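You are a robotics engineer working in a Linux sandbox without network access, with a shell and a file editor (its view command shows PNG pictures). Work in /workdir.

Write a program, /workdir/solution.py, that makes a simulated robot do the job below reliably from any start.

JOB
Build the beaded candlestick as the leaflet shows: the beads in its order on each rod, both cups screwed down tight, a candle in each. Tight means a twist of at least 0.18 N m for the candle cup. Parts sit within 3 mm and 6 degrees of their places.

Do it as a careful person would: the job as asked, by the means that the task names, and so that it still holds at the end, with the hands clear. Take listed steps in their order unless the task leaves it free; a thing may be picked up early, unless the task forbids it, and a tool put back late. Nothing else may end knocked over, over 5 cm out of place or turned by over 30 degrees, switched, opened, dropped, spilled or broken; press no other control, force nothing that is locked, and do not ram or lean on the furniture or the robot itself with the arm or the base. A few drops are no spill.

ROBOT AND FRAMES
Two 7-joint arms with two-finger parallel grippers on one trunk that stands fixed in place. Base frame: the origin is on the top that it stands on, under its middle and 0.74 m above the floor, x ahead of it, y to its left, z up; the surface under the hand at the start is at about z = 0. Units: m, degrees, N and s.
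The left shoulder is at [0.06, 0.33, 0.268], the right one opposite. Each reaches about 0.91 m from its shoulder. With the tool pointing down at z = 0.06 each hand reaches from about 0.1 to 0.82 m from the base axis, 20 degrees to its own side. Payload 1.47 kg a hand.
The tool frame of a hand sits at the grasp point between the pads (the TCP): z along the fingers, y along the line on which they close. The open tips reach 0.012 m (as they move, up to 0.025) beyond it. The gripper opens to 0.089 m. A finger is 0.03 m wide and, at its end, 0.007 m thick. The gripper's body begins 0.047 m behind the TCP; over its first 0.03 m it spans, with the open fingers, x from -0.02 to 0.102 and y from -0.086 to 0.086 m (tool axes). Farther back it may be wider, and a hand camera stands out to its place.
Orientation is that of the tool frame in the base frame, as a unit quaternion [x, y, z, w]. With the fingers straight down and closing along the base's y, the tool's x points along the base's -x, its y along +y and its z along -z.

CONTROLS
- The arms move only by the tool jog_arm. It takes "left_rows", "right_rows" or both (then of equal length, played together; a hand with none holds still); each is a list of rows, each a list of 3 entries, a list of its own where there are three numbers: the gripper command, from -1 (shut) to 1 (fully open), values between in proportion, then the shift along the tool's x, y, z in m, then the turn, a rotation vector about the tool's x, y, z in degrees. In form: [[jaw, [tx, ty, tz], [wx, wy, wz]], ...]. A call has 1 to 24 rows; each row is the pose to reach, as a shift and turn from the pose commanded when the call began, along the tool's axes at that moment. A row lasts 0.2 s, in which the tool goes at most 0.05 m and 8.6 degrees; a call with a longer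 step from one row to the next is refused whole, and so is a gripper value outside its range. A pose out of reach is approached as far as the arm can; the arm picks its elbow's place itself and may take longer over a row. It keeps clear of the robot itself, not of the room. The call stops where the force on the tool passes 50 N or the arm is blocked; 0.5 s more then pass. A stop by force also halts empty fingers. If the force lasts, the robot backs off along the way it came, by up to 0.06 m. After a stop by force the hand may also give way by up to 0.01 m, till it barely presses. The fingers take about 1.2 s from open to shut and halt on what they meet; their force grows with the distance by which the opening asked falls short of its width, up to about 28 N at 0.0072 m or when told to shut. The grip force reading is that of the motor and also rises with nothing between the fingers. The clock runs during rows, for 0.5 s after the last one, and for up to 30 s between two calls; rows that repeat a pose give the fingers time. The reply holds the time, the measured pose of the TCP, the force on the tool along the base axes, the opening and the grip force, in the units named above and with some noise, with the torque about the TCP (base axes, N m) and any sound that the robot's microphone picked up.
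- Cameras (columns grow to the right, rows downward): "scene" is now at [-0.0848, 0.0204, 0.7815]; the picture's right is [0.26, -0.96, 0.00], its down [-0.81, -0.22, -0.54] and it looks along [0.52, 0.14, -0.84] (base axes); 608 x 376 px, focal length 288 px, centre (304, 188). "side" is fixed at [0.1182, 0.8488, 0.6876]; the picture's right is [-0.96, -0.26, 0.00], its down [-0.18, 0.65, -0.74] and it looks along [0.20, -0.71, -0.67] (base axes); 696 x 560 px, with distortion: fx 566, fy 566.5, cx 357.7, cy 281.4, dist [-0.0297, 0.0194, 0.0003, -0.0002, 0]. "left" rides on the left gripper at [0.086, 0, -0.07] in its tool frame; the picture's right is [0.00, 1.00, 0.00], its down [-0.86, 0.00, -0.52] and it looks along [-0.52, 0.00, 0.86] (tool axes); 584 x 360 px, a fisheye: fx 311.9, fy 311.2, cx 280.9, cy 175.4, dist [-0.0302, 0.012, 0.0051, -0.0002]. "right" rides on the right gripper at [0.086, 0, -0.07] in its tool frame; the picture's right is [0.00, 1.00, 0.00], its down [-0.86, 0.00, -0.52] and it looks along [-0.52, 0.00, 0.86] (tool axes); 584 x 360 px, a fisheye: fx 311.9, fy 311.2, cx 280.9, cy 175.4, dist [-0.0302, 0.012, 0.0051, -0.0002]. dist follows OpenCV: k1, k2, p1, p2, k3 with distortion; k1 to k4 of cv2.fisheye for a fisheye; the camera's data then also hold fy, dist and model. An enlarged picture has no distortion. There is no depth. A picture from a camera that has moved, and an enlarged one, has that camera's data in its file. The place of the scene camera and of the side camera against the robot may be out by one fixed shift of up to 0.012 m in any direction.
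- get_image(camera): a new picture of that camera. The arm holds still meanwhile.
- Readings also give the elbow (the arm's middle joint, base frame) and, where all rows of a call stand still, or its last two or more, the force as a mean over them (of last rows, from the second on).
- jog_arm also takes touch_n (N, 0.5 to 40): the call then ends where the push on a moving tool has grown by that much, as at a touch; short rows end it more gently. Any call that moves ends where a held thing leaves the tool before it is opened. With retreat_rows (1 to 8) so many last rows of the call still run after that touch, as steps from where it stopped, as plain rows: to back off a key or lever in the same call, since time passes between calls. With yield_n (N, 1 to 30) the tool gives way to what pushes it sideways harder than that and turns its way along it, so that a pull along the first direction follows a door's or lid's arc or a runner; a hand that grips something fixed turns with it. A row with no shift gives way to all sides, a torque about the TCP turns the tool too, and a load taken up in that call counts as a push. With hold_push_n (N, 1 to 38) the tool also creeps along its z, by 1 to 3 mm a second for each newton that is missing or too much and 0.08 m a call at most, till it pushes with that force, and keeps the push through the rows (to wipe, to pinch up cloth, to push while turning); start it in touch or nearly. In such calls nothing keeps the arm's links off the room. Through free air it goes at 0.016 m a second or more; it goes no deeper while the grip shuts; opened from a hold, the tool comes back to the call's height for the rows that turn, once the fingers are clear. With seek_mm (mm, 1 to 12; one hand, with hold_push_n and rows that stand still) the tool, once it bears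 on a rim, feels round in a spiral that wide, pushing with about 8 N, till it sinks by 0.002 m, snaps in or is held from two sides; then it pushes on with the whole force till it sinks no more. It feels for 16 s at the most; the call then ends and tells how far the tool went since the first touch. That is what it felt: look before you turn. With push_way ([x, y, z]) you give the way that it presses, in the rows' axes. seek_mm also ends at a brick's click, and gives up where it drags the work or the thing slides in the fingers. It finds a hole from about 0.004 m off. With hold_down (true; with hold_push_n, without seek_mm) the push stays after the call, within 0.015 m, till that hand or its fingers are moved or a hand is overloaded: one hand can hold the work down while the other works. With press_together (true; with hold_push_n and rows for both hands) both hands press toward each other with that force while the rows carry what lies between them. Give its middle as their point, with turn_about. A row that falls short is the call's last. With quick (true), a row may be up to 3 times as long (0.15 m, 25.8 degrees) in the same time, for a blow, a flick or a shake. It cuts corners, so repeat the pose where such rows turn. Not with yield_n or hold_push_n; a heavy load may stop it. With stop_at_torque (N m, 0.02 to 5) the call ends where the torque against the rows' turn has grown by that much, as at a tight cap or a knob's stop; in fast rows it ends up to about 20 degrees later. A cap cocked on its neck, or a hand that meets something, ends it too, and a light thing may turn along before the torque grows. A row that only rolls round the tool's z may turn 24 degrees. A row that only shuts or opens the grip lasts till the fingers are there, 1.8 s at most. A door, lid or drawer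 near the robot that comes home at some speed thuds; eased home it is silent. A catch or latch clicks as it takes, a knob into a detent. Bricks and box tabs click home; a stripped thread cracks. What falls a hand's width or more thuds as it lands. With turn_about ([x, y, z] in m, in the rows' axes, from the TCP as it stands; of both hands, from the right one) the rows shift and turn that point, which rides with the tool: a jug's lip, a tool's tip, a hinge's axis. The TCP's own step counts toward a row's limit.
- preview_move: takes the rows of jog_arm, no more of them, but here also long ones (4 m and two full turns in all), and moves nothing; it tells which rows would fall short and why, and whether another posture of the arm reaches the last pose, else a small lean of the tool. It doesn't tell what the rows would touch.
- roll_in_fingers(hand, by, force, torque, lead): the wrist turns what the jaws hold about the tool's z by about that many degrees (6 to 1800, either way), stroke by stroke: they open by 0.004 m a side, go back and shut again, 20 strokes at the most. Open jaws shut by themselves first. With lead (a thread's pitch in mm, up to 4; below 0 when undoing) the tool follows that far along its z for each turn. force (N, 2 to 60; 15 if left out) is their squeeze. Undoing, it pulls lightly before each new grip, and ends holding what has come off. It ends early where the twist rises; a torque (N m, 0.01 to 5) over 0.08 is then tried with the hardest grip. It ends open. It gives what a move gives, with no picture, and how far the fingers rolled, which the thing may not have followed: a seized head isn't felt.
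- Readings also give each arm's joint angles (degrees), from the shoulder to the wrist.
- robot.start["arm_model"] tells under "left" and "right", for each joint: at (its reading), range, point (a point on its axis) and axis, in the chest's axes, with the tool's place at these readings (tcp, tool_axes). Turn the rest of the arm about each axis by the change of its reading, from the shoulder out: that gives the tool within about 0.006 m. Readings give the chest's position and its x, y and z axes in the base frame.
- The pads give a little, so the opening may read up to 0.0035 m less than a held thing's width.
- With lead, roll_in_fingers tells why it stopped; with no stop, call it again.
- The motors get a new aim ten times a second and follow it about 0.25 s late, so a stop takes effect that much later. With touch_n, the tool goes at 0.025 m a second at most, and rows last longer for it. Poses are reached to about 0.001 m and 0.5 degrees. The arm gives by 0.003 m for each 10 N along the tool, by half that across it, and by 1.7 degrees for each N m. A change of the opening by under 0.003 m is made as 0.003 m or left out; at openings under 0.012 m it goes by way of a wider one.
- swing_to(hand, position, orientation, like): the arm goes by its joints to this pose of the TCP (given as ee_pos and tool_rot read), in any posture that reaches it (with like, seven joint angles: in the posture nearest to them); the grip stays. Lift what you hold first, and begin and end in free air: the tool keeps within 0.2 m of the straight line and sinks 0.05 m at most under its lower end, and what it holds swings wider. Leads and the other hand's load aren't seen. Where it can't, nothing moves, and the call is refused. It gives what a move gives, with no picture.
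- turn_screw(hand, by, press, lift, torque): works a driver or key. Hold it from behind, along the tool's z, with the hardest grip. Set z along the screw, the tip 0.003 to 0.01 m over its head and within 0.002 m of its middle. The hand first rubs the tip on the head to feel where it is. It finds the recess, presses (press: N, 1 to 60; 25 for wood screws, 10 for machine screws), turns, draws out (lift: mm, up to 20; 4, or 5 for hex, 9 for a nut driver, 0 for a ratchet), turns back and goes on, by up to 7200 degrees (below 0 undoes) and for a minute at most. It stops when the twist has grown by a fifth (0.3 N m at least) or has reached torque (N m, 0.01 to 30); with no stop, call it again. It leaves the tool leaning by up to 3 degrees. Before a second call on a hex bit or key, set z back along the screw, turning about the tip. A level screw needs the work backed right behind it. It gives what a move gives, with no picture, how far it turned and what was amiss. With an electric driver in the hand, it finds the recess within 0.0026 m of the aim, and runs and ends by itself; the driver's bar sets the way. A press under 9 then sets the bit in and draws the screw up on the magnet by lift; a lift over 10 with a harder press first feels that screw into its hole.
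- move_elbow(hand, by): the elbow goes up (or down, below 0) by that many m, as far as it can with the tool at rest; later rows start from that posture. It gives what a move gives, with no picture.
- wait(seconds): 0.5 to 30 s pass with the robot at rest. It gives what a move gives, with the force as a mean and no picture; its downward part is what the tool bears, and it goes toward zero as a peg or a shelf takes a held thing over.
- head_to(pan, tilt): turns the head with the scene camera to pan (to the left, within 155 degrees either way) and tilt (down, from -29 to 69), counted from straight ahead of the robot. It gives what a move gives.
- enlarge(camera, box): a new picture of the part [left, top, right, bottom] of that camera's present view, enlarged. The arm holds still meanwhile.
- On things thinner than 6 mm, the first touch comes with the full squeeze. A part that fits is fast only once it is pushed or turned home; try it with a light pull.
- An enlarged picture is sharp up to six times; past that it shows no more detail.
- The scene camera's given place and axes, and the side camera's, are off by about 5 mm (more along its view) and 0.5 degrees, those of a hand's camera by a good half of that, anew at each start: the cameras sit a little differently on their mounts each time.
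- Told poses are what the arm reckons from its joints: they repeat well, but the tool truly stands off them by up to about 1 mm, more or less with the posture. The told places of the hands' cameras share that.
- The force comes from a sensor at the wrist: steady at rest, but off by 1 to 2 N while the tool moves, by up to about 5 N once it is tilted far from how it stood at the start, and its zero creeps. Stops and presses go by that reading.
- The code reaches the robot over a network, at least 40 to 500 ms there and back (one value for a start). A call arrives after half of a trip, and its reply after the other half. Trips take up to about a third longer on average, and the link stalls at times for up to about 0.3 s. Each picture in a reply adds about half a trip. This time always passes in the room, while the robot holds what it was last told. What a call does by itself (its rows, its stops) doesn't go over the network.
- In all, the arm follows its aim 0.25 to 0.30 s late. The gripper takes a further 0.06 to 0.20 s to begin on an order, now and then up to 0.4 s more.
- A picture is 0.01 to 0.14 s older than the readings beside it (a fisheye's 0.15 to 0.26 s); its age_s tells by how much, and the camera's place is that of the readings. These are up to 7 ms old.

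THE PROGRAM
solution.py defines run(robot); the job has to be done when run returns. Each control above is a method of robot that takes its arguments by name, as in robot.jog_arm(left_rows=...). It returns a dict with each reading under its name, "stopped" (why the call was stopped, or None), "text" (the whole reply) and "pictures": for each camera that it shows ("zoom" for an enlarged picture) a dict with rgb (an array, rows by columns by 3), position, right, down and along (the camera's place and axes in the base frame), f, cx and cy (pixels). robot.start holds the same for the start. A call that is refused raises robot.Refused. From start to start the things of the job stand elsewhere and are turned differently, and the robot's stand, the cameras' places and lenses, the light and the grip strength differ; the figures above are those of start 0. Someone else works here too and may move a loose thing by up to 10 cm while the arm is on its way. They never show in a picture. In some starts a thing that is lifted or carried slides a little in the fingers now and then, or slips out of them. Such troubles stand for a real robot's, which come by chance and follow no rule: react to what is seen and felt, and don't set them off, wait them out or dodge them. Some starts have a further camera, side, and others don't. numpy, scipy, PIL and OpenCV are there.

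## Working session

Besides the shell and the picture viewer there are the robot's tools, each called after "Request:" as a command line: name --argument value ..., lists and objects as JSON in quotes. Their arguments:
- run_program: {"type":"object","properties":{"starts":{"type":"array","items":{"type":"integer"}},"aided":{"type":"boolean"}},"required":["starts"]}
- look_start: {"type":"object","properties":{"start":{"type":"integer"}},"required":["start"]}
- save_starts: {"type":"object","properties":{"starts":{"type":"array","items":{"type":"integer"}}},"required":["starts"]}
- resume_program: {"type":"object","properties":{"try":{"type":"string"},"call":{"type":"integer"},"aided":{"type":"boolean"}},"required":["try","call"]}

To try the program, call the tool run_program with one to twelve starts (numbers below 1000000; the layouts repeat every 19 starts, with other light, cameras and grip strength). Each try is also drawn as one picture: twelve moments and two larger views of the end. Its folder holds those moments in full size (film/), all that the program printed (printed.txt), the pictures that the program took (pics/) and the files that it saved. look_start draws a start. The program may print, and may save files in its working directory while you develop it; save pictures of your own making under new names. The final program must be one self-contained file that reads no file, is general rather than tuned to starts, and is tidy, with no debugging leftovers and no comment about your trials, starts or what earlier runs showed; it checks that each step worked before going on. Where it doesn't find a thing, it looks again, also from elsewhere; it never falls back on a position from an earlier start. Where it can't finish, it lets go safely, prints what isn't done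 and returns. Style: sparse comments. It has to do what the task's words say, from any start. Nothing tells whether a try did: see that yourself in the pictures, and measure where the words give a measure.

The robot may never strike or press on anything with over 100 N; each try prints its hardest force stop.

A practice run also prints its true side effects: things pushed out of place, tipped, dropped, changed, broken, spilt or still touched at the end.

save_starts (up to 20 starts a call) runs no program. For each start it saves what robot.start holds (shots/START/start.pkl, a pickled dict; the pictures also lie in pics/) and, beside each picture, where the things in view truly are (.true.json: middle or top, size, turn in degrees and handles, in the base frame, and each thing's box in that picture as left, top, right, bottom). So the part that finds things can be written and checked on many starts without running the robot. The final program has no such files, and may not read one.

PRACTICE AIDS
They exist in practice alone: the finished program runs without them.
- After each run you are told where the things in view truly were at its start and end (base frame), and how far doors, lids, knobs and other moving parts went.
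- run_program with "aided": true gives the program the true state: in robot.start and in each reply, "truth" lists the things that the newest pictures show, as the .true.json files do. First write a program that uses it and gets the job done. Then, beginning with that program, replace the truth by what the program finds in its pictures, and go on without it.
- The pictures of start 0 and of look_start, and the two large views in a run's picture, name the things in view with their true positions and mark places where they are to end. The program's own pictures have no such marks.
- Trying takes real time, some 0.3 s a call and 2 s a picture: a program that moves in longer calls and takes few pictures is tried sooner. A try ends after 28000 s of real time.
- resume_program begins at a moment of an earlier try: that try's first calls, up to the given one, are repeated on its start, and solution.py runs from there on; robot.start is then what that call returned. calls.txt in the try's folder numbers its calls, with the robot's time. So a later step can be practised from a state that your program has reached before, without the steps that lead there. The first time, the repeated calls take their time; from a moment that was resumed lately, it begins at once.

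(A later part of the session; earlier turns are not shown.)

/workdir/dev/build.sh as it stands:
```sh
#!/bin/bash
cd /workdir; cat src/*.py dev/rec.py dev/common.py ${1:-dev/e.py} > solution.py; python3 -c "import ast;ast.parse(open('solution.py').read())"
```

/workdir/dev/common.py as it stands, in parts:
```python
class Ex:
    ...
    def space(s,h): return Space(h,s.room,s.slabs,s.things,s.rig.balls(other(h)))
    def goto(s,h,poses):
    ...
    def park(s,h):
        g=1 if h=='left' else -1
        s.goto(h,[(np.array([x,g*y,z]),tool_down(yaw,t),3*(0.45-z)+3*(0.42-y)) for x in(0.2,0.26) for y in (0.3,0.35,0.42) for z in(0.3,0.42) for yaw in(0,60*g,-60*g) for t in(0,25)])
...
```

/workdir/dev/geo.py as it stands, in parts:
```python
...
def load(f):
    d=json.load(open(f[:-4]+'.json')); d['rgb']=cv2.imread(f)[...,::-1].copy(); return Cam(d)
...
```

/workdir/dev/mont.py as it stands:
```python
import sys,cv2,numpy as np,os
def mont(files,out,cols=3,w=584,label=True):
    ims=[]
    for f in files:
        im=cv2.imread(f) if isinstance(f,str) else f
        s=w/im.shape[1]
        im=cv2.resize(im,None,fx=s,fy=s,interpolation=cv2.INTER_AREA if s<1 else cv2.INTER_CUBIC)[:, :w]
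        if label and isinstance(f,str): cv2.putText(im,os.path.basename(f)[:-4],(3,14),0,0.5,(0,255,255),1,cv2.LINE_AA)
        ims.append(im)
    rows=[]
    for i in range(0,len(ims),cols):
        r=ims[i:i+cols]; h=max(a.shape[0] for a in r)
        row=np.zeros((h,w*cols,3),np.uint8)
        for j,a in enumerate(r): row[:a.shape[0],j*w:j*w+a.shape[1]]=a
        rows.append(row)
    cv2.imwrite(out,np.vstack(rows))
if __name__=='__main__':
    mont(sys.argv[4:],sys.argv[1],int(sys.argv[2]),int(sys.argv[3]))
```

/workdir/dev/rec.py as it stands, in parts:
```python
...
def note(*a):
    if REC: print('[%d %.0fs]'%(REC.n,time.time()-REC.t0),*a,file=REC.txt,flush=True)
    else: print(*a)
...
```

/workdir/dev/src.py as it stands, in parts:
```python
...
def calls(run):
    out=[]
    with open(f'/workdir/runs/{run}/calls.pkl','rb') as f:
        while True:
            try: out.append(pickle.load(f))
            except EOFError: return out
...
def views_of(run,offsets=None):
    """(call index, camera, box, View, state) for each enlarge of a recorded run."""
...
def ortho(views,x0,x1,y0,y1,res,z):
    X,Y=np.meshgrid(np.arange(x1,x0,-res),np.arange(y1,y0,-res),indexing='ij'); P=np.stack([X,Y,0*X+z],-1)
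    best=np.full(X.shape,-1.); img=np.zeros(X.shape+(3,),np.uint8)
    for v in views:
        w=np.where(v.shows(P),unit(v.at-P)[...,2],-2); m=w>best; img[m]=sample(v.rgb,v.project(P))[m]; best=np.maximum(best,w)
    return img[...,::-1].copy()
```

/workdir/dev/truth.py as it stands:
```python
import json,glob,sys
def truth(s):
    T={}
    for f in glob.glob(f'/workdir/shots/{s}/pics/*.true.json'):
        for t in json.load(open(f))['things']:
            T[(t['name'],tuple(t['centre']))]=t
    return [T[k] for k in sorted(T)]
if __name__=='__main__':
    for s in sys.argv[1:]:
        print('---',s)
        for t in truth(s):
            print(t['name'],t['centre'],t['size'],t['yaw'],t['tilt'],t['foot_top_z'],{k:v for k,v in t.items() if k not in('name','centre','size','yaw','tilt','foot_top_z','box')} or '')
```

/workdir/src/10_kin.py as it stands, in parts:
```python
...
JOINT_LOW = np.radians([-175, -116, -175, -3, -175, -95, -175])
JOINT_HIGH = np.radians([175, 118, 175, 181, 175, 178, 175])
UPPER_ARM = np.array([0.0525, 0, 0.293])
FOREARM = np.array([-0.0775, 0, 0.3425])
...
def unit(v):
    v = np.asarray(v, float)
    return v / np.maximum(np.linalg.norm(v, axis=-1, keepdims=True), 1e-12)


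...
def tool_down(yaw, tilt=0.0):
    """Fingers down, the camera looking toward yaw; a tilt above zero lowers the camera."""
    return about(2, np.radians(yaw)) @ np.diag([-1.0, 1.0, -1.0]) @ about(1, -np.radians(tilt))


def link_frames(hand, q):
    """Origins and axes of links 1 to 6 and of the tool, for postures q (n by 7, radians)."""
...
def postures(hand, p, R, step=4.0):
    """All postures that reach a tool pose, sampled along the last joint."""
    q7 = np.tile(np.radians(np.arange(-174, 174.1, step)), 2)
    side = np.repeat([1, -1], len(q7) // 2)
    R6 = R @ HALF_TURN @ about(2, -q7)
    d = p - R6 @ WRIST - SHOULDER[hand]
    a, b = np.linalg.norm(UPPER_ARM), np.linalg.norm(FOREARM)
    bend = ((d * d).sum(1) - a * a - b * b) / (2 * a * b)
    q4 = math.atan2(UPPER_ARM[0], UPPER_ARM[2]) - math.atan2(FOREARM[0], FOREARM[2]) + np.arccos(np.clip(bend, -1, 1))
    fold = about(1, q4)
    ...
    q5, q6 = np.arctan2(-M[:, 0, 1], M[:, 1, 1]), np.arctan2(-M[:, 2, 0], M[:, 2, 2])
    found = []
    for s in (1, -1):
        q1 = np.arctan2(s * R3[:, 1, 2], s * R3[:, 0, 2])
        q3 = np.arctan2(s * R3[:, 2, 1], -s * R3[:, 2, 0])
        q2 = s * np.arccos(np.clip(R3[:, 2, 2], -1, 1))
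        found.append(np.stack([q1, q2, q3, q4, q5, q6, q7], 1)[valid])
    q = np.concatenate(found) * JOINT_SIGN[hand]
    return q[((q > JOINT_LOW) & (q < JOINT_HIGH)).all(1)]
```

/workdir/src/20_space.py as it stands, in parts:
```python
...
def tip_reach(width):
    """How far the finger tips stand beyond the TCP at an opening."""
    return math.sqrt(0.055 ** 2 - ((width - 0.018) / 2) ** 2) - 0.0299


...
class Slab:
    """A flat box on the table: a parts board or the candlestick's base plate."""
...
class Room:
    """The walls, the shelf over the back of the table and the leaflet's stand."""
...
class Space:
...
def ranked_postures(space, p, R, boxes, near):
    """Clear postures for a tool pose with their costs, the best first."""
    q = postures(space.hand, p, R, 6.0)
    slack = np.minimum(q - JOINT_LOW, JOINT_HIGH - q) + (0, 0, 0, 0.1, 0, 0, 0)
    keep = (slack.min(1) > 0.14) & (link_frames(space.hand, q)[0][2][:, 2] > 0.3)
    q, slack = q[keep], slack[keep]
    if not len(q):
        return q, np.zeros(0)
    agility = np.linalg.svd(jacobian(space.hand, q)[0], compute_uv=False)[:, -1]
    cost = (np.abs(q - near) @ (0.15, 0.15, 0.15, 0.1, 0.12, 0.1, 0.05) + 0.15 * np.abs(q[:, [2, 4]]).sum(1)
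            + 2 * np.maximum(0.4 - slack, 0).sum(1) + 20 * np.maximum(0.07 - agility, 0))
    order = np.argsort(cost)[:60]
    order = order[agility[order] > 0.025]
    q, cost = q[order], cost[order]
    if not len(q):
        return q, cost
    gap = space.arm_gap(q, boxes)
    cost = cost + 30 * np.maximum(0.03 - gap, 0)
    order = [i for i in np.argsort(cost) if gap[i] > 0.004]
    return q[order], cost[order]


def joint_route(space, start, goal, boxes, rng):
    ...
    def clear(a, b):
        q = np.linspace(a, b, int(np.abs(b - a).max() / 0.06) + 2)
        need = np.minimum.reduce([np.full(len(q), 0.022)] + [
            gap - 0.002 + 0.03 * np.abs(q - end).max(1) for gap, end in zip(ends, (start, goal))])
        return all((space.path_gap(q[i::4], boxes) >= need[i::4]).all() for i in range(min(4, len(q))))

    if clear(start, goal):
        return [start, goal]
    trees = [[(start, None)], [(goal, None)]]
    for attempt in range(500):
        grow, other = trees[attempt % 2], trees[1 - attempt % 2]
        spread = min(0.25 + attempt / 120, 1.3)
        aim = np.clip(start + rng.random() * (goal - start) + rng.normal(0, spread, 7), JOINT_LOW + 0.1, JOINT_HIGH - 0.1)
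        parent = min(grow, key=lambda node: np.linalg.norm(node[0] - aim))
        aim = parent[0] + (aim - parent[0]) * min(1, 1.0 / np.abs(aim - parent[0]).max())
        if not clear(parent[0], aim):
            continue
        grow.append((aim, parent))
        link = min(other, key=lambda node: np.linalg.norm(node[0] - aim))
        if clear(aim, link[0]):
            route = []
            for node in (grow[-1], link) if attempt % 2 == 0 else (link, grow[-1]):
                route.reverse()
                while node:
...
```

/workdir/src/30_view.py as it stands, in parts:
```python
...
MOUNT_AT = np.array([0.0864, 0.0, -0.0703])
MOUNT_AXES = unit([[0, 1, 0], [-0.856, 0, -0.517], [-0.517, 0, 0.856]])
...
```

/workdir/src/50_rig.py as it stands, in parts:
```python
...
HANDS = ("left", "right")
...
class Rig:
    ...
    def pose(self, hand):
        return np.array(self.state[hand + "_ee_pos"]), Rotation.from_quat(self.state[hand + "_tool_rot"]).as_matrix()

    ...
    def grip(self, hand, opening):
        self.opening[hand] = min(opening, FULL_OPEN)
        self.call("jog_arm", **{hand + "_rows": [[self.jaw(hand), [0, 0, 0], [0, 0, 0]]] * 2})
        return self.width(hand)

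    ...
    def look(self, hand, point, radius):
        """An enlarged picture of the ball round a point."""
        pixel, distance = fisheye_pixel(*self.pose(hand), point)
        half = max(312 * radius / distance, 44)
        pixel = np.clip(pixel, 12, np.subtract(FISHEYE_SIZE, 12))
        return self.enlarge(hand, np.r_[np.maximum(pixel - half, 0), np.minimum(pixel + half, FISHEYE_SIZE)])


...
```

```bash
cd /workdir; ls runs; ls view | head -80; cat dev/e_stack.py; python3 dev/truth.py 0 3
```

```text
002_start1
003_start0
004_start0
005_start0
006_start0
007_start0
008_start1
008_start16
009_start0
010_start0
011_start0
012_start0
013_start0
014_start0
015_start0
015_start1
015_start2
015_start3
015_start4
015_start5
015_start6
015_start7
015_start8
015_start9
a.png
b.png
m1.png
s0.png
s12.png
s16.png
s4.png
s8.png
def run(robot):
    T,S=np.array([0.2965,0.0908,0.172]),np.array([0.3947,0.0718,0.136])
    x=Ex(robot,things=[(*r[:2],z,0.008) for r in(T,S) for z in np.arange(0.02,r[2],0.008)]+[(0.471,0.442,0.06,0.03)]); rig=x.rig
    x.park('right')
    top=[0.017]
    def carry(h,c,dia,H,yaw,lift=0.0015,final=False,slide=0.05):
        c=np.array(c); foot=c[2]-H/2; R=tool_down(yaw)
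        rig.grip(h,dia+0.011); z=foot+lift+max(tip_reach(dia),tip_reach(dia+0.011))
        x.goto(h,[([c[0],c[1],0.13],R,0)])
        rig.line(h,np.array([c[0],c[1],z+0.012])); note(rig.line(h,np.array([c[0],c[1],z]),touch_n=3))
        z=rig.pose(h)[0][2]; rig.grip(h,0); x.say(h,'gripped')
        rig.line(h,np.array([c[0],c[1],0.15])); under=z-foot
        x.goto(h,[(S+[0,0,under+0.03],R,0)]); x.inhand(h,0.03,0.04)
        rig.line(h,S+[0,0,under+0.004])
        depth=min(slide,S[2]-top[0]-0.002)
        if final: return under
        note('ins',rig.line(h,S+[0,0,under-depth],touch_n=4)); x.say(h); x.inhand(h,0.02,0.04)
        if rig.state['stopped']:
            rig.call('jog_arm',**{h+'_rows':[[rig.jaw(h),[0,0,0],[0,0,0]]]*3},hold_push_n=8,seek_mm=4); x.say(h); x.extra(); rig.aim[h]=rig.pose(h)
        rig.grip(h,dia+0.011); top[0]+=H
        rig.line(h,S+[0,0,0.08]); x.inhand(h,0.08,0.04)
    carry('left',[0.335,0.394,0.015],0.019,0.012,-60); 
    x.park('left')
    carry('right',[0.367,-0.11,0.023],0.024,0.028,60); x.park('right')
    carry('left',[0.282,0.374,0.006],0.026,0.012,-90)
    carry('left',[0.352,0.218,0.0095],0.023,0.019,-60)
    carry('left',[0.428,0.182,0.012],0.028,0.024,-20); x.park('left')
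    carry('right',[0.418,-0.193,0.015],0.019,0.012,90)
    carry('right',[0.336,-0.239,0.014],0.055,0.010,0)
    u=carry('right',[0.403,-0.239,0.027],0.028,0.036,0,lift=0.016,final=True); note('under',u)
    note('cup',rig.line('right',S+[0,0,u-0.012],touch_n=3)); x.say('right'); x.inhand('right',0.025,0.04)
    rig.grip('left',0.089)
    R=tool_down(-90,-50); x.goto('left',[(S+[0,0.13,0.03],R,0)]); rig.look('left',S,0.04); rig.look('left',S*[1,1,0.55],0.08)
--- 0
barrel bead [0.308, -0.03, 0.023] [0.024, 0.023, 0.028] -108.0 0 [0.009, 0.037] 
barrel bead [0.367, -0.11, 0.023] [0.024, 0.023, 0.028] 93.0 0 [0.009, 0.037] 
beeswax candle [0.471, 0.442, 0.047] [0.021, 0.021, 0.075] -79.0 0 [0.009, 0.084] 
candlestick base [0.345, 0.081, 0.086] [0.18, 0.075, 0.172] -11.0 0 [0.0, 0.172] 
disc bead [0.282, 0.374, 0.006] [0.026, 0.025, 0.012] -123.0 0 [0.0, 0.012] 
disc bead [0.437, 0.396, 0.015] [0.026, 0.025, 0.012] 20.0 0 [0.009, 0.021] 
disc bead [0.47, 0.341, 0.015] [0.026, 0.025, 0.012] 117.0 0 [0.009, 0.021] 
drip dish [0.324, 0.508, 0.014] [0.055, 0.055, 0.01] -54.0 0 [0.009, 0.019] 
round bead [0.31, -0.084, 0.021] [0.028, 0.027, 0.024] 176.0 0 [0.009, 0.033] 
round bead [0.428, 0.182, 0.012] [0.028, 0.027, 0.024] 80.0 0 [0.0, 0.024] 
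round bead [0.438, -0.062, 0.021] [0.028, 0.027, 0.024] 83.0 0 [0.009, 0.033] 
small bead [0.352, 0.218, 0.01] [0.023, 0.022, 0.019] 21.0 0 [0.0, 0.019] 
small bead [0.455, 0.28, 0.019] [0.023, 0.022, 0.019] -90.0 0 [0.009, 0.028] 
spacer bead [0.324, 0.32, 0.015] [0.019, 0.018, 0.012] 2.0 0 [0.009, 0.021] 
spacer bead [0.335, 0.394, 0.015] [0.019, 0.018, 0.012] -90.0 0 [0.009, 0.021] 
spacer bead [0.418, -0.193, 0.015] [0.019, 0.018, 0.012] -84.0 0 [0.009, 0.021] 
--- 3
barrel bead [0.287, -0.122, 0.023] [0.024, 0.023, 0.028] 124.0 0 [0.009, 0.037] 
barrel bead [0.375, -0.125, 0.023] [0.024, 0.023, 0.028] 168.0 0 [0.009, 0.037] 
beeswax candle [0.411, 0.468, 0.047] [0.021, 0.021, 0.075] -90.0 0 [0.009, 0.084] 
candlestick base [0.347, 0.151, 0.086] [0.18, 0.075, 0.172] 145.0 0 [0.0, 0.172] 
disc bead [0.293, 0.298, 0.015] [0.026, 0.025, 0.012] -54.0 0 [0.009, 0.021] 
disc bead [0.335, 0.382, 0.015] [0.026, 0.025, 0.012] -177.0 0 [0.009, 0.021] 
disc bead [0.405, 0.394, 0.015] [0.026, 0.025, 0.012] -90.0 0 [0.009, 0.021] 
drip dish [0.287, 0.468, 0.014] [0.055, 0.055, 0.01] -90.0 0 [0.009, 0.019] 
round bead [0.213, -0.029, 0.012] [0.028, 0.027, 0.024] 125.0 180 [0.0, 0.024] 
round bead [0.375, 0.284, 0.021] [0.028, 0.027, 0.024] -69.0 0 [0.009, 0.033] 
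round bead [0.426, -0.11, 0.021] [0.028, 0.027, 0.024] -139.0 0 [0.009, 0.033] 
small bead [0.213, 0.278, 0.01] [0.023, 0.022, 0.019] -127.0 180 [0.0, 0.019] 
small bead [0.423, 0.352, 0.019] [0.023, 0.022, 0.019] -141.0 0 [0.009, 0.028] 
spacer bead [0.224, -0.187, 0.006] [0.019, 0.018, 0.012] 23.0 180 [0.0, 0.012] 
spacer bead [0.296, 0.35, 0.015] [0.019, 0.018, 0.012] 29.0 0 [0.009, 0.021] 
spacer bead [0.449, 0.464, 0.01] [0.019, 0.018, 0.012] -80.0 42 [-0.001, 0.02] 
```

View /workdir/start0/pics/000_scene.png

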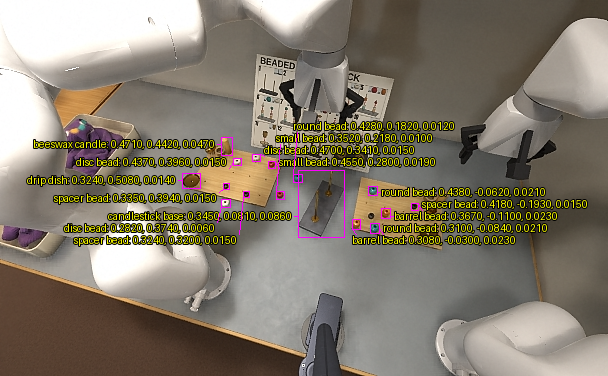

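```bash
cd /workdir; cat > dev/t.py <<'E'
from src import *
offs=pickle.load(open('dev/offs.pkl','rb'))
s=int(sys.argv[1])
V=views_of(f'015_start{s}',{h:offs[s,h] for h in HANDS})
T=[v for v in V if v.box[1]==0 and v.box[3]==205]
print(len(T),[(v.camera,v.at.round(2)) for v in T][:4],T[0].f,T[0].rgb.shape)
cv2.imwrite('view/a.png',ortho(T,0.08,0.56,-0.4,0.68,0.0006,0.012))
mont([v.rgb[...,::-1].copy() for v in T[2:8]],'view/b.png',3,584)
E
python3 dev/t.py 3
```

```text
22 [('left', array([0.36, 0.62, 0.38])), ('left', array([0.36, 0.62, 0.38])), ('left', array([0.26, 0.52, 0.38])), ('left', array([0.26, 0.52, 0.38]))] 656.2 (584, 584, 3)
```

View /workdir/view/a.png

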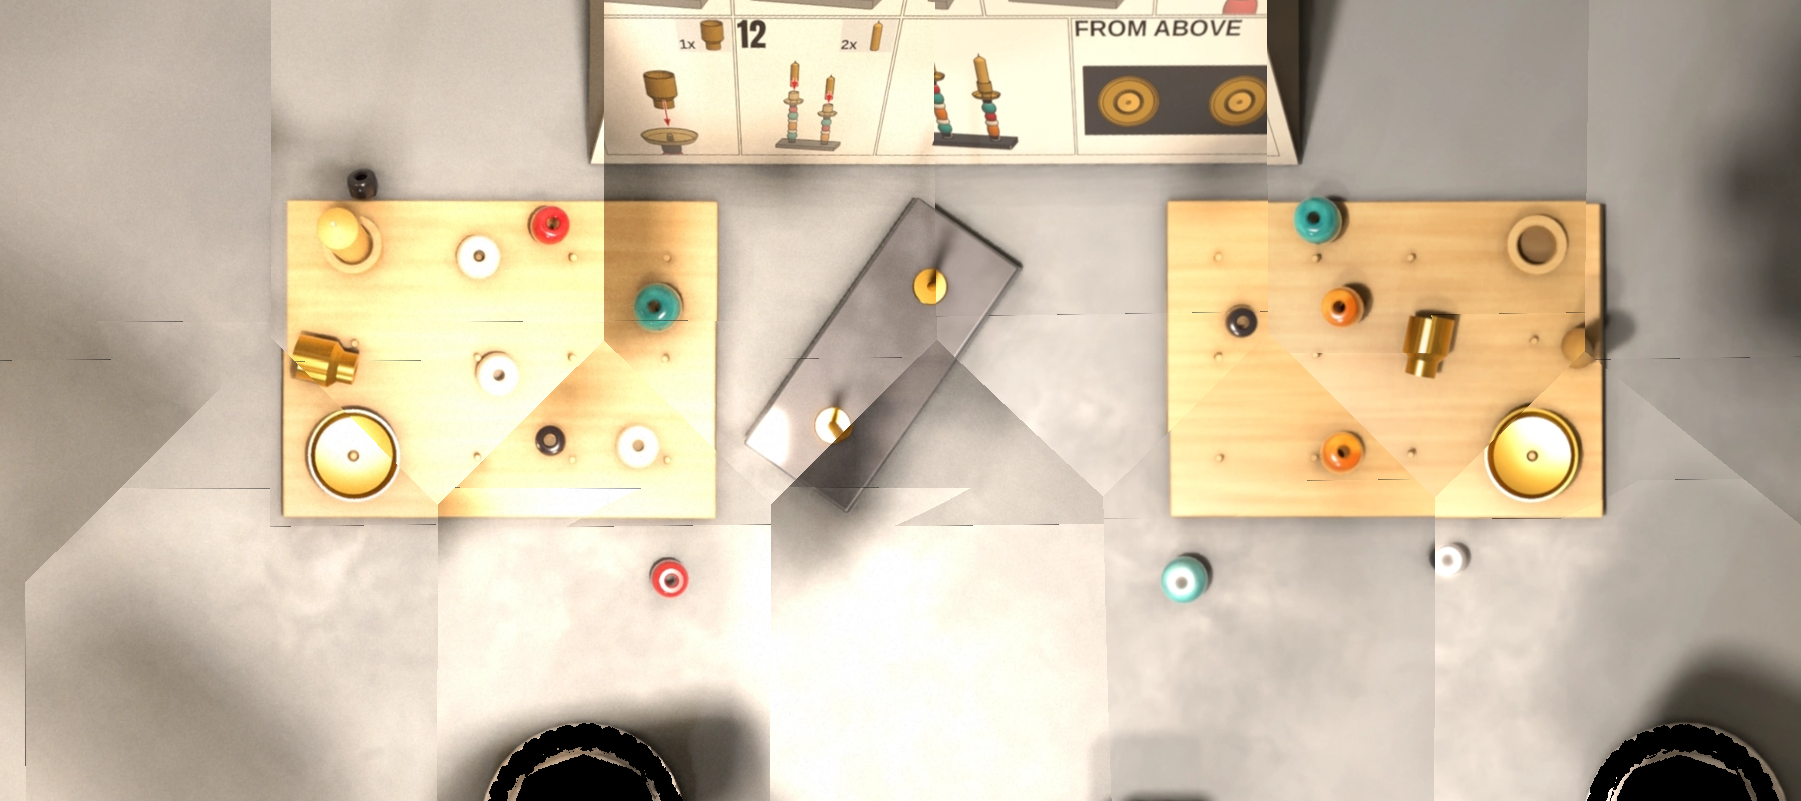

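View /workdir/view/b.png

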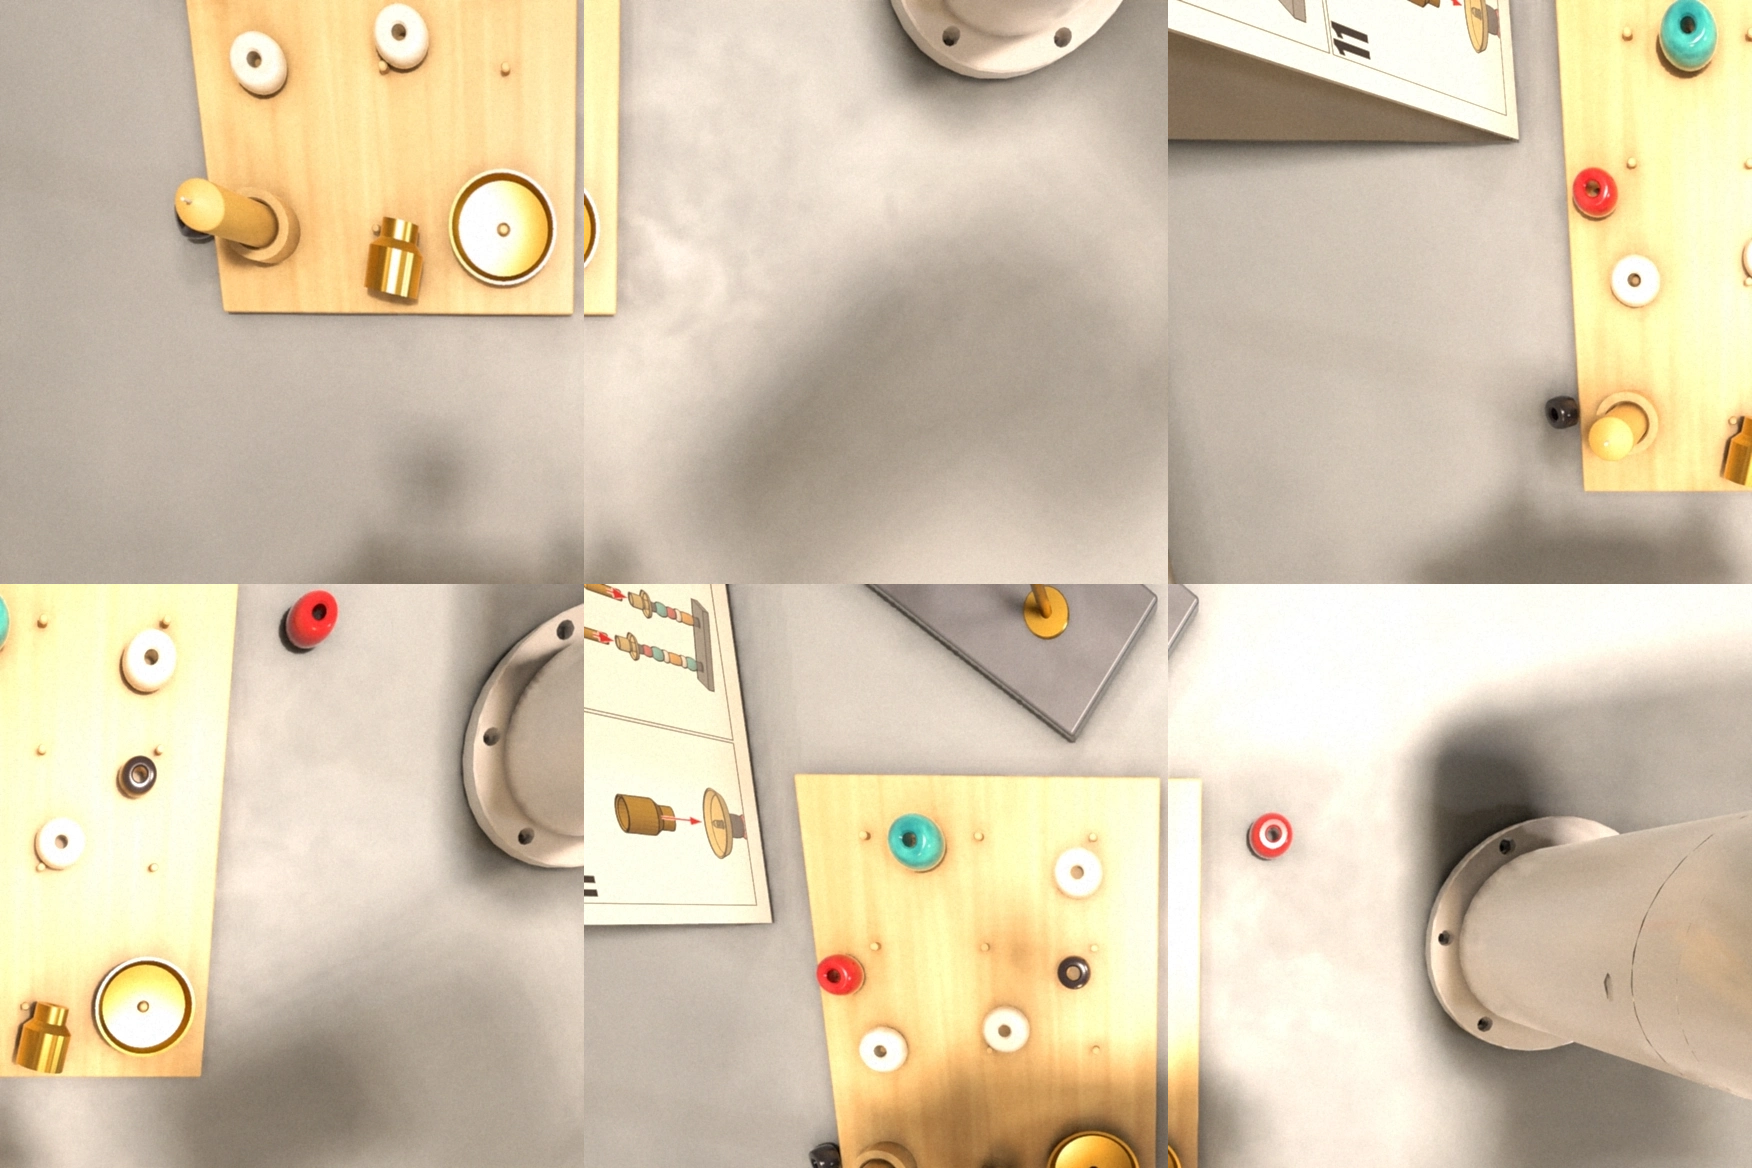

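```bash
cd /workdir; cat > dev/t.py <<'E'
from src import *
ims=[]
for run in sys.argv[1:]:
    V=views_of(run+'_start0')
    for v in V:
        im=v.rgb[...,::-1].copy(); im=cv2.resize(im,(292,292*im.shape[0]//im.shape[1]),interpolation=cv2.INTER_AREA); cv2.putText(im,f'{run}:{v.index} {v.camera[0]} f{v.f:.0f}',(3,14),0,0.45,(0,255,255),1,cv2.LINE_AA); ims.append(im)
print(len(ims)); mont(ims,'view/a.png',8,220)
E
python3 dev/t.py 009 010 011 012 013 014
```

```text
73
```

View /workdir/view/a.png

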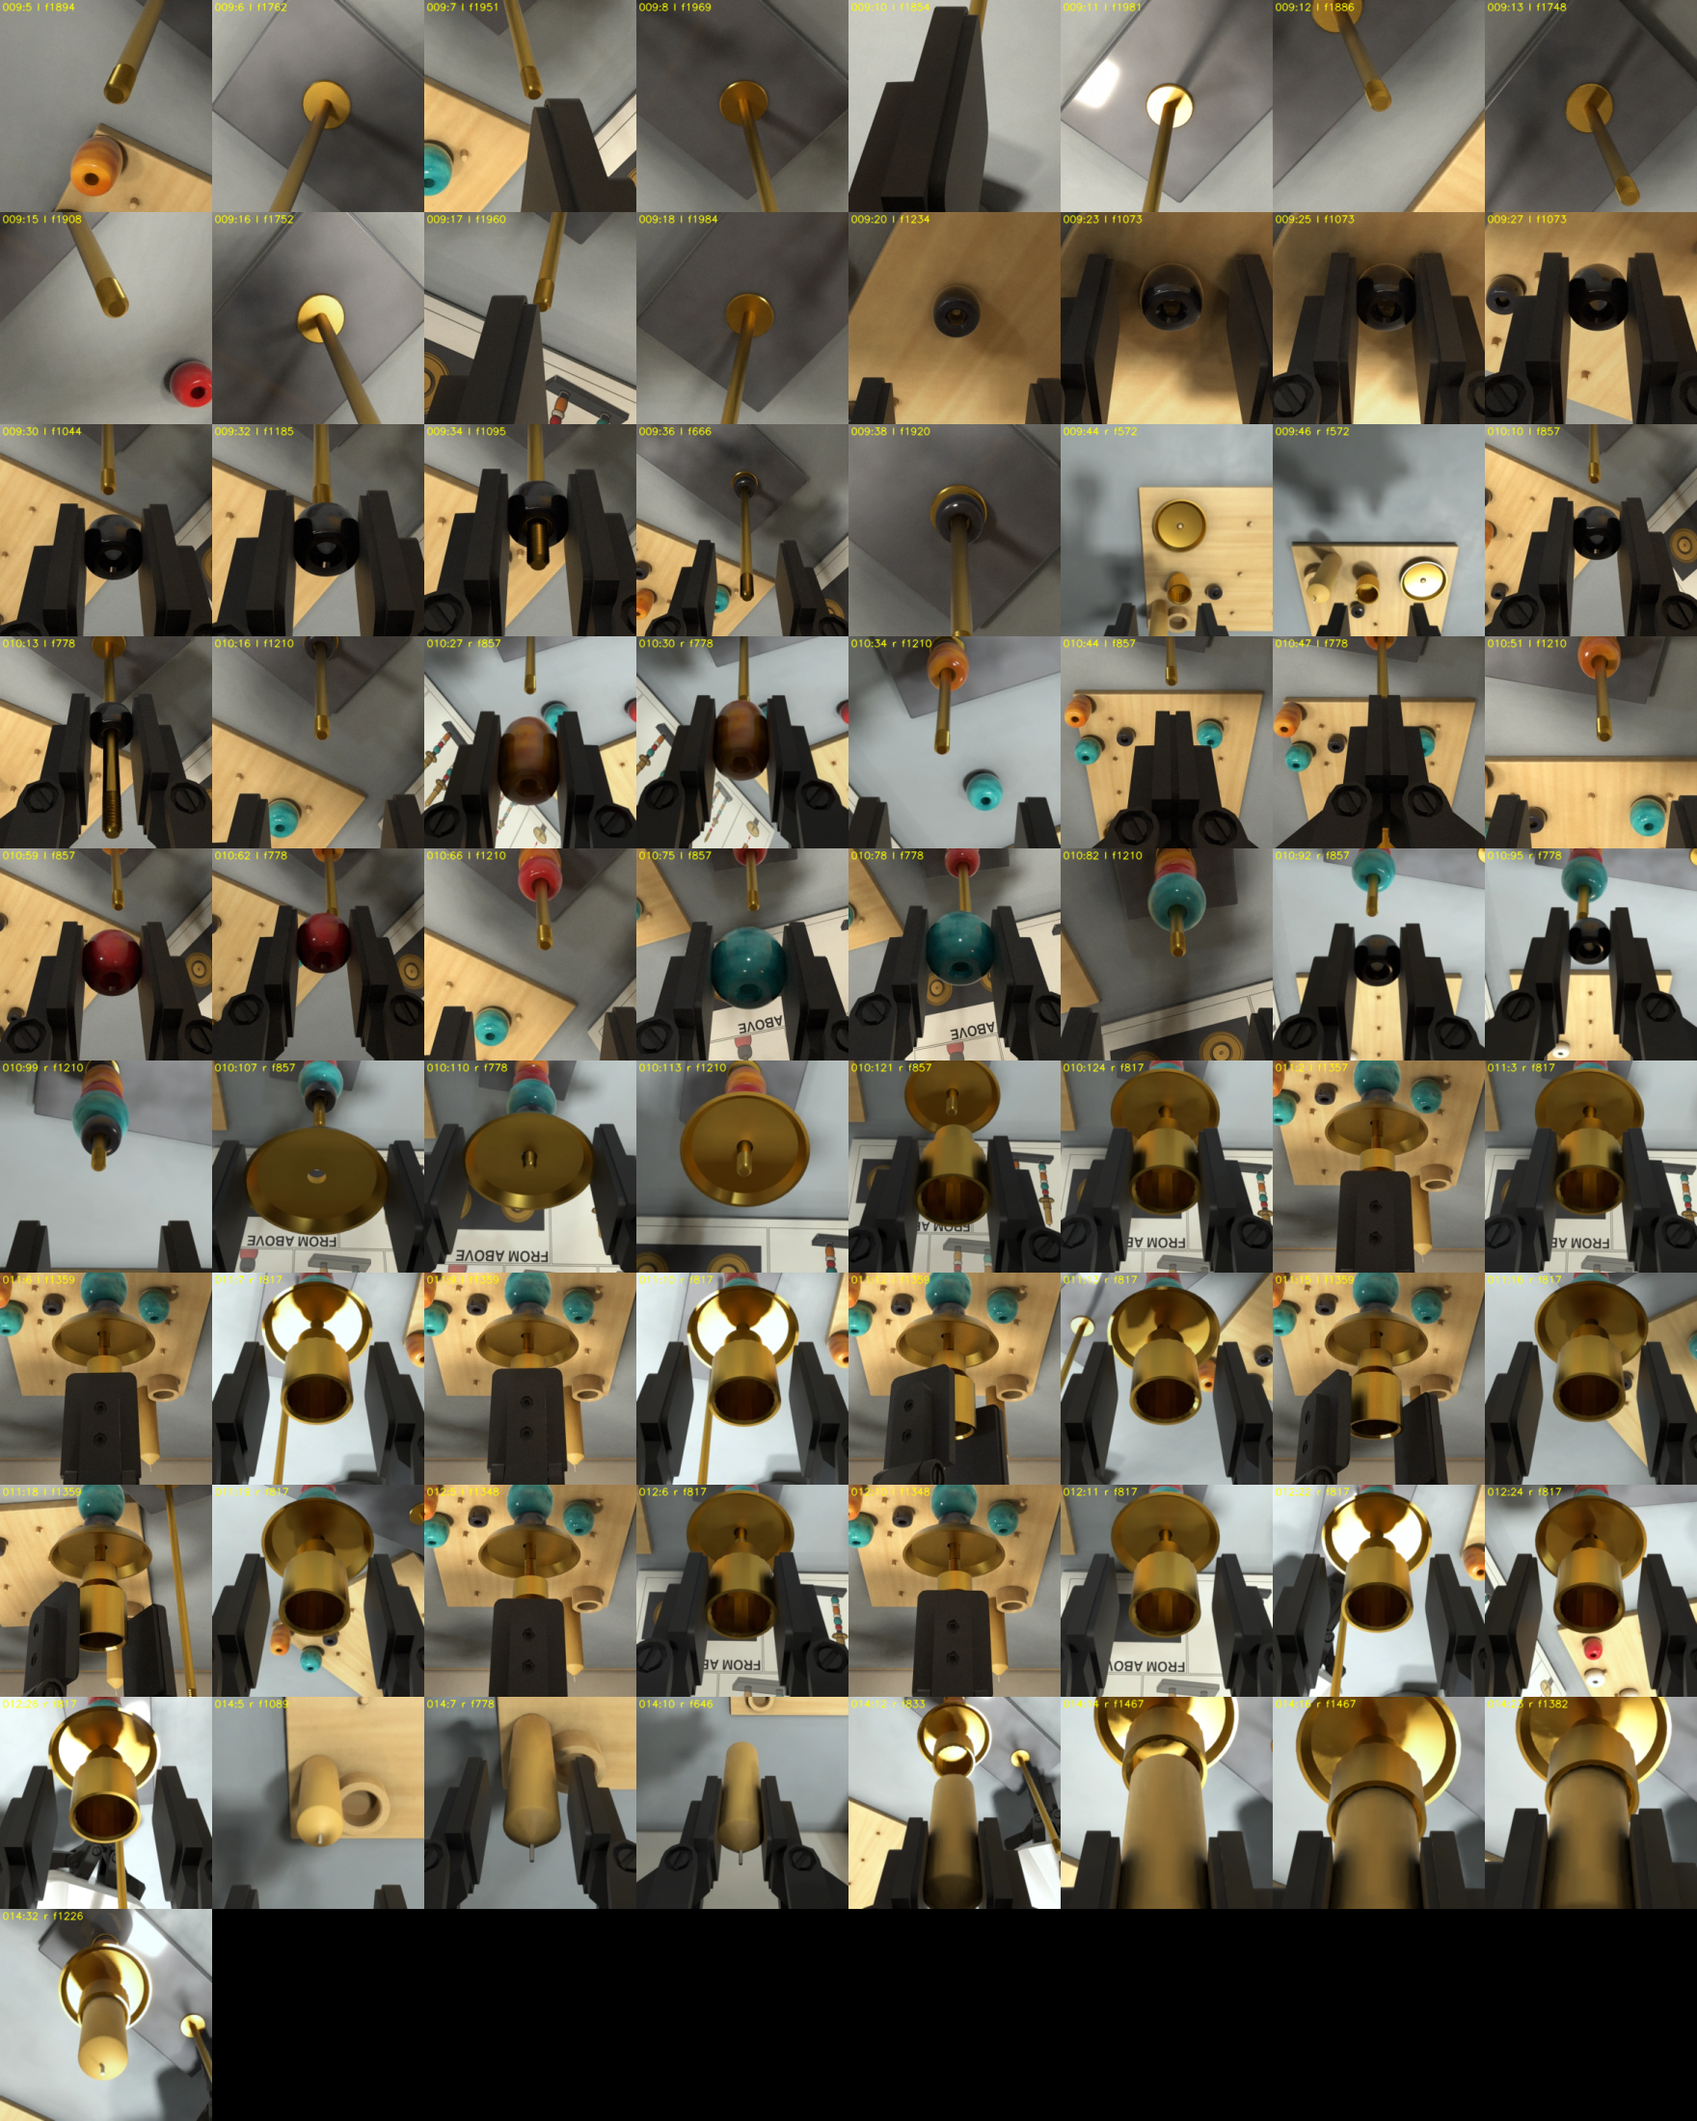

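```bash
cd /workdir; tail -5 runs/014_start0/calls.txt | cut -c1-250; cat runs/014_start0/log.txt | tail -8 | cut -c1-250; cat dev/e.py; ls runs/014_start0
```

```text
197 489.6 s jog_arm
198 490.7 s jog_arm
199 492.5 s jog_arm
200 494.1 s jog_arm
201 494.1 s enlarge
[24 27s]  t 484.8 right [0.3955, 0.0729, 0.2086] F [-3.5, -2.9, 15.4] T [-0.2, 0.2, 0.01] w 0.0208 28.8 None
[25 28s]  t 486.0 right [0.3955, 0.0729, 0.2086] F [-2.4, -1.8, 12.3] T [-0.12, 0.15, 0.01] w 0.0208 28.0 None
[26 30s]  t 487.2 right [0.3955, 0.0728, 0.2086] F [-1.4, -0.6, 8.9] T [-0.05, 0.08, 0.02] w 0.0208 27.3 None
[27 31s]  t 488.4 right [0.3954, 0.0727, 0.2086] F [-0.4, 0.6, 5.8] T [0.02, 0.02, 0.02] w 0.0208 28.3 None
[28 32s]  t 489.6 right [0.3953, 0.0722, 0.2087] F [0.3, 1.1, 2.8] T [0.06, -0.01, 0.01] w 0.0208 27.6 None
[29 33s] stopped jog_arm stopped in row 2 (right hand): the force on the tool changed by as much as was asked; the commanded pose now l
[29 33s] stopped in row 2 (right hand): the force on the tool changed by as much as was asked; the commanded pose now lies on the row's line, as far along as the tool got
[29 33s]  t 490.7 right [0.3954, 0.072, 0.2087] F [-0.6, 0.0, 0.9] T [-0.02, 0.02, 0.0] w 0.0208 28.3 stopped in row 2 (right hand): the force on the tool changed by as much as was asked; the commanded pose now lies on the row's line, as far along as
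def run(robot):
    x=Ex(robot); rig=x.rig
    rig.call('head_to',pan=8,tilt=60)
    sv=rig.enlarge('scene',[60,40,548,342])
    room,ok=find_room([sv]); note('room',room.side_wall,room.back_wall,room.leaflet,ok)
    room.side_wall+=0.015; x.room=room
    x.things=np.array([(a,y,0.1,0.09) for a in np.arange(0.15,0.5,0.05) for y in np.arange(0,0.3,0.05)])
    def station(h,c,yaws=(90,-90)):
        poses=[]
        for yaw in yaws:
            for d in(0,15,-15,30,-30):
                R=tool_down(yaw+d,-16); poses.append((np.array(c)-R@MOUNT_AT,R,abs(d)*0.03))
        try: return x.goto(h,poses)
        except Trouble: return False
    def fingers(h):
        for w in(0.089,0.03):
            rig.grip(h,w); p,R=rig.pose(h)
            for s in((1,-1) if w>0.05 else (0,)):
                rig.look(h,p+R@[0,s*(w/2+0.003),tip_reach(w)-0.016],0.03)
        rig.grip(h,0.089)
    x.park('right')
    for h,ys in(('left',(0.62,0.52,0.42,0.32,0.22,0.12)),('right',(0.02,-0.08,-0.18,-0.28,-0.36))):
        first=True
        for i,y in enumerate(ys):
            if not station(h,[0.31+0.05*(-1)**i,y,0.38]): continue
            if first: fingers(h); first=False
            for b in([85,0,290,205],[272,0,477,205]): rig.enlarge(h,b)
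        if h=='right':
            if station(h,[0.33,-0.28,0.42],(-90,)): rig.enlarge(h,[90,0,470,200])
        x.park(h)
calls.pkl
calls.txt
film
film.png
log.txt
pics
printed.txt
solution.py
```

```bash
cd /workdir; python3 - <<'E'
import re
s=open('src/10_kin.py').read()
s=s.replace("""UPPER_ARM =""","""EASY_LOW = np.radians([-166, -78, -85, 25, -125, 18, -166])
EASY_HIGH = np.radians([166, 85, 85, 166, 125, 165, 166])
UPPER_ARM =""",1)
s=s.replace('''    """All postures that reach a tool pose, sampled along the last joint."""''','''    """The easy postures that reach a tool pose, sampled along the last joint."""''')
s=s.replace("return q[((q > JOINT_LOW) & (q < JOINT_HIGH)).all(1)]","return q[((q > EASY_LOW) & (q < EASY_HIGH)).all(1)]")
open('src/10_kin.py','w').write(s)
s=open('src/20_space.py').read()
s=s.replace("""    slack = np.minimum(q - JOINT_LOW, JOINT_HIGH - q) + (0, 0, 0, 0.1, 0, 0, 0)
    keep = (slack.min(1) > 0.14) & (link_frames(space.hand, q)[0][2][:, 2] > 0.3)
    q, slack = q[keep], slack[keep]
    if not len(q):
        return q, np.zeros(0)
""","""    q = q[link_frames(space.hand, q)[0][2][:, 2] > 0.3]
    if not len(q):
        return q, np.zeros(0)
    slack = np.minimum(q - EASY_LOW, EASY_HIGH - q)
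""")
s=s.replace("2 * np.maximum(0.4 - slack, 0).sum(1)","2 * np.maximum(0.25 - slack, 0).sum(1)")
s=s.replace("JOINT_LOW + 0.1, JOINT_HIGH - 0.1)","EASY_LOW, EASY_HIGH)")
s=s.replace("        if not clear(parent[0], aim):","        if link_frames(space.hand, aim)[0][6][0, 2] > 0.55 or not clear(parent[0], aim):")
open('src/20_space.py','w').write(s)
E
cat > dev/e.py <<'E'
def run(robot):
    T,S=np.array([0.2965,0.0908,0.172]),np.array([0.3953,0.072,0.136])
    th=[(*T[:2],z,0.008) for z in np.arange(0.02,0.172,0.008)]+[(*S[:2],z,0.018) for z in np.arange(0.02,0.225,0.008)]+[(*S[:2],0.127,0.032)]+[(0.471,0.442,z,0.015) for z in(0.03,0.05,0.07,0.08)]
    x=Ex(robot,room=Room(-0.51,0.741,(0.518,-0.04,0.378)),things=th,slabs=[Slab((0.39,0.39),0,(0.12,0.15),0.045),Slab((0.37,-0.15),0,(0.12,0.15),0.045)]); rig=x.rig
    def view(h,pt,yaw,tilt,dist,rad,row=-0.15):
        R=tool_down(yaw,tilt); d=R@(MOUNT_AXES.T@unit([0,row,1])); c=np.array(pt)-dist*d
        try: x.goto(h,[(c-R@MOUNT_AT,R,0)])
        except Trouble: return False
        rig.look(h,np.array(pt),rad); note('view',h,pt,yaw,tilt); return True
    def fingers(h):
        R=tool_down(-90 if h=='left' else 90,-16); x.goto(h,[(np.array([0.25,0.55 if h=='left' else -0.2,0.3]),R,0)])
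        for w in(0.089,0.03):
            rig.grip(h,w); p,R=rig.pose(h)
            for s in((1,-1) if w>0.05 else (0,)):
                rig.look(h,p+R@[0,s*(w/2+0.003),tip_reach(w)-0.016],0.03)
        rig.grip(h,0.089)
    x.park('right')
    for h in HANDS:
        fingers(h)
        for tilt in(-45,-10,25):
            for yaw in(-120,-60,0,60,120,180): view(h,T-[0,0,0.008],yaw,tilt,0.185,0.02)
        if h=='left':
            for z,t in((0.195,62),(0.14,62),(0.10,60),(0.07,52),(0.035,42)):
                for yaw in(-90,-60): view(h,[*S[:2],z],yaw,t,0.19,0.04)
            for yaw in(-90,-40): view(h,[*T[:2],0.02],yaw,40,0.19,0.02)
            for yaw in(-90,-60,0): view(h,[0.437,0.396,0.015],yaw,28,0.17,0.02)
            for yaw in(-90,0): view(h,[0.471,0.442,0.047],yaw,30,0.2,0.05)
        x.park(h)
E
bash dev/build.sh
```

```text
(no output)
```

Request:
resume_program --try "014_start0" --call 201

```text
start 0: the program crashed; ended at 503 s after 4 calls; force stops 0; side effects: none; picture: runs/016_start0/film.png
truly, at the start (base frame, m): candlestick base middle [0.345, 0.081, 0.086], turned -11.0 degrees; spacer bead middle [0.335, 0.394, 0.015], turned -90.0 degrees; round bead middle [0.31, -0.084, 0.021], turned 176.0 degrees; disc bead middle [0.282, 0.374, 0.006], turned -123.0 degrees; barrel bead middle [0.308, -0.03, 0.023], turned -108.0 degrees; disc bead middle [0.47, 0.341, 0.015], turned 117.0 degrees; round bead middle [0.438, -0.062, 0.021], turned 83.0 degrees; small bead middle [0.455, 0.28, 0.019], turned -90.0 degrees; spacer bead middle [0.418, -0.193, 0.015], turned -84.0 degrees; drip dish middle [0.324, 0.508, 0.014], turned -54.0 degrees; beeswax candle middle [0.471, 0.442, 0.047], turned -79.0 degrees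; spacer bead middle [0.324, 0.32, 0.015], turned 2.0 degrees; barrel bead middle [0.367, -0.11, 0.023], turned 93.0 degrees; disc bead middle [0.437, 0.396, 0.015], turned 20.0 degrees; small bead middle [0.352, 0.218, 0.01], turned 21.0 degrees; round bead middle [0.428, 0.182, 0.012], turned 80.0 degrees
truly, at the end (base frame, m): candlestick base middle [0.351, 0.078, 0.086], turned -10.0 degrees; spacer bead middle [0.4, 0.069, 0.023], turned -97.0 degrees; round bead middle [0.31, -0.084, 0.021], turned 176.0 degrees; disc bead middle [0.287, 0.374, 0.006], turned -126.0 degrees; barrel bead middle [0.308, -0.03, 0.023], turned -108.0 degrees; disc bead middle [0.47, 0.341, 0.015], turned 117.0 degrees; round bead middle [0.438, -0.062, 0.021], turned 83.0 degrees; small bead middle [0.455, 0.28, 0.019], turned -90.0 degrees; spacer bead middle [0.4, 0.069, 0.106], turned -81.0 degrees; drip dish middle [0.324, 0.508, 0.014], turned -54.0 degrees; beeswax candle middle [0.471, 0.442, 0.047], turned -79.0 degrees; spacer bead middle [0.324, 0.32, 0.015], turned 2.0 degrees; barrel bead middle [0.4, 0.069, 0.043], turned 101.0 degrees; disc bead middle [0.437, 0.396, 0.015], turned 20.0 degrees; small bead middle [0.4, 0.069, 0.066], turned 20.0 degrees; round bead middle [0.4, 0.069, 0.088], turned 81.0 degrees
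Traceback (most recent call last):
  File "solution.py", line 908, in run
    fingers(h)
    ~~~~~~~^^^
  File "solution.py", line 900, in fingers
    R=tool_down(-90 if h=='left' else 90,-16); x.goto(h,[(np.array([0.25,0.55 if h=='left' else -0.2,0.3]),R,0)])
                                               ~~~~~~^^^^^^^^^^^^^^^^^^^^^^^^^^^^^^^^^^^^^^^^^^^^^^^^^^^^^^^^^^^^
  File "solution.py", line 880, in goto
    note('FAILED goto',h,len(c)); raise Trouble('goto')
                                  ^^^^^^^^^^^^^^^^^^^^^
<run_path>.Trouble: goto
```

```bash
cd /workdir; sed -i 's/T,S=np.array(\[0.2965,0.0908,0.172\]),np.array(\[0.3953,0.072,0.136\])/T,S=np.array([0.302,0.087,0.172]),np.array([0.400,0.069,0.136])/' dev/e.py
python3 - <<'E'
s=open('/workdir/dev/e.py').read()
s=s.replace("R=tool_down(-90 if h=='left' else 90,-16); x.goto(h,[(np.array([0.25,0.55 if h=='left' else -0.2,0.3]),R,0)])","x.goto(h,[(np.array([0.3,0.56 if h=='left' else -0.2,0.28]),tool_down(y,-16),0) for y in range(-180,180,30)])")
open('/workdir/dev/e.py','w').write(s)
E
bash dev/build.sh; cat runs/016_start0/log.txt; python3 - <<'E'
import sys; sys.path.insert(0,'/workdir/dev')
from src import *
for yaw in range(-180,180,30):
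    q=postures('left',np.array([0.25,0.55,0.3]),tool_down(yaw,-16),6.); print(yaw,len(q),np.degrees(q[:1]).round())
C=calls('016_start0'); print(C[-1][2]['left_joint angles'],C[-1][2]['left_ee_pos'],C[-1][2]['left_gripper_width'])
E
```

```text
[4 4s] the swing went astray: None
[4 4s] FAILED goto left 1
-180 17 [[ 11. -73. -41. 143. -37.  86. -12.]]
-150 17 [[ 15. -76. -38. 146. -44.  89.  24.]]
-120 17 [[ 22. -75. -36. 145. -49.  96.  60.]]
-90 17 [[ 33. -72. -37. 141. -52. 106.  96.]]
-60 18 [[ 46. -72. -41. 135. -53. 118. 132.]]
-30 18 [[ 50. -69. -46. 129. -50. 122. 162.]]
0 15 [[ 12. -37. -39. 128. -27.  98. 162.]]
30 15 [[-54. -24.   7. 126.  -2.  93. 162.]]
60 15 [[-115.  -39.   47.  124.   23.  100.  162.]]
90 15 [[-149.  -68.   51.  122.   44.  122.  162.]]
120 17 [[ 28. -73. -50. 131. -34. 100. -66.]]
150 19 [[ 23. -78. -46. 137. -38.  95. -36.]]
[14.6, -40.5, -50.4, 122.3, -82.7, 21.6, 101.3] [0.4275, 0.7243, 0.5337] 0.0
```

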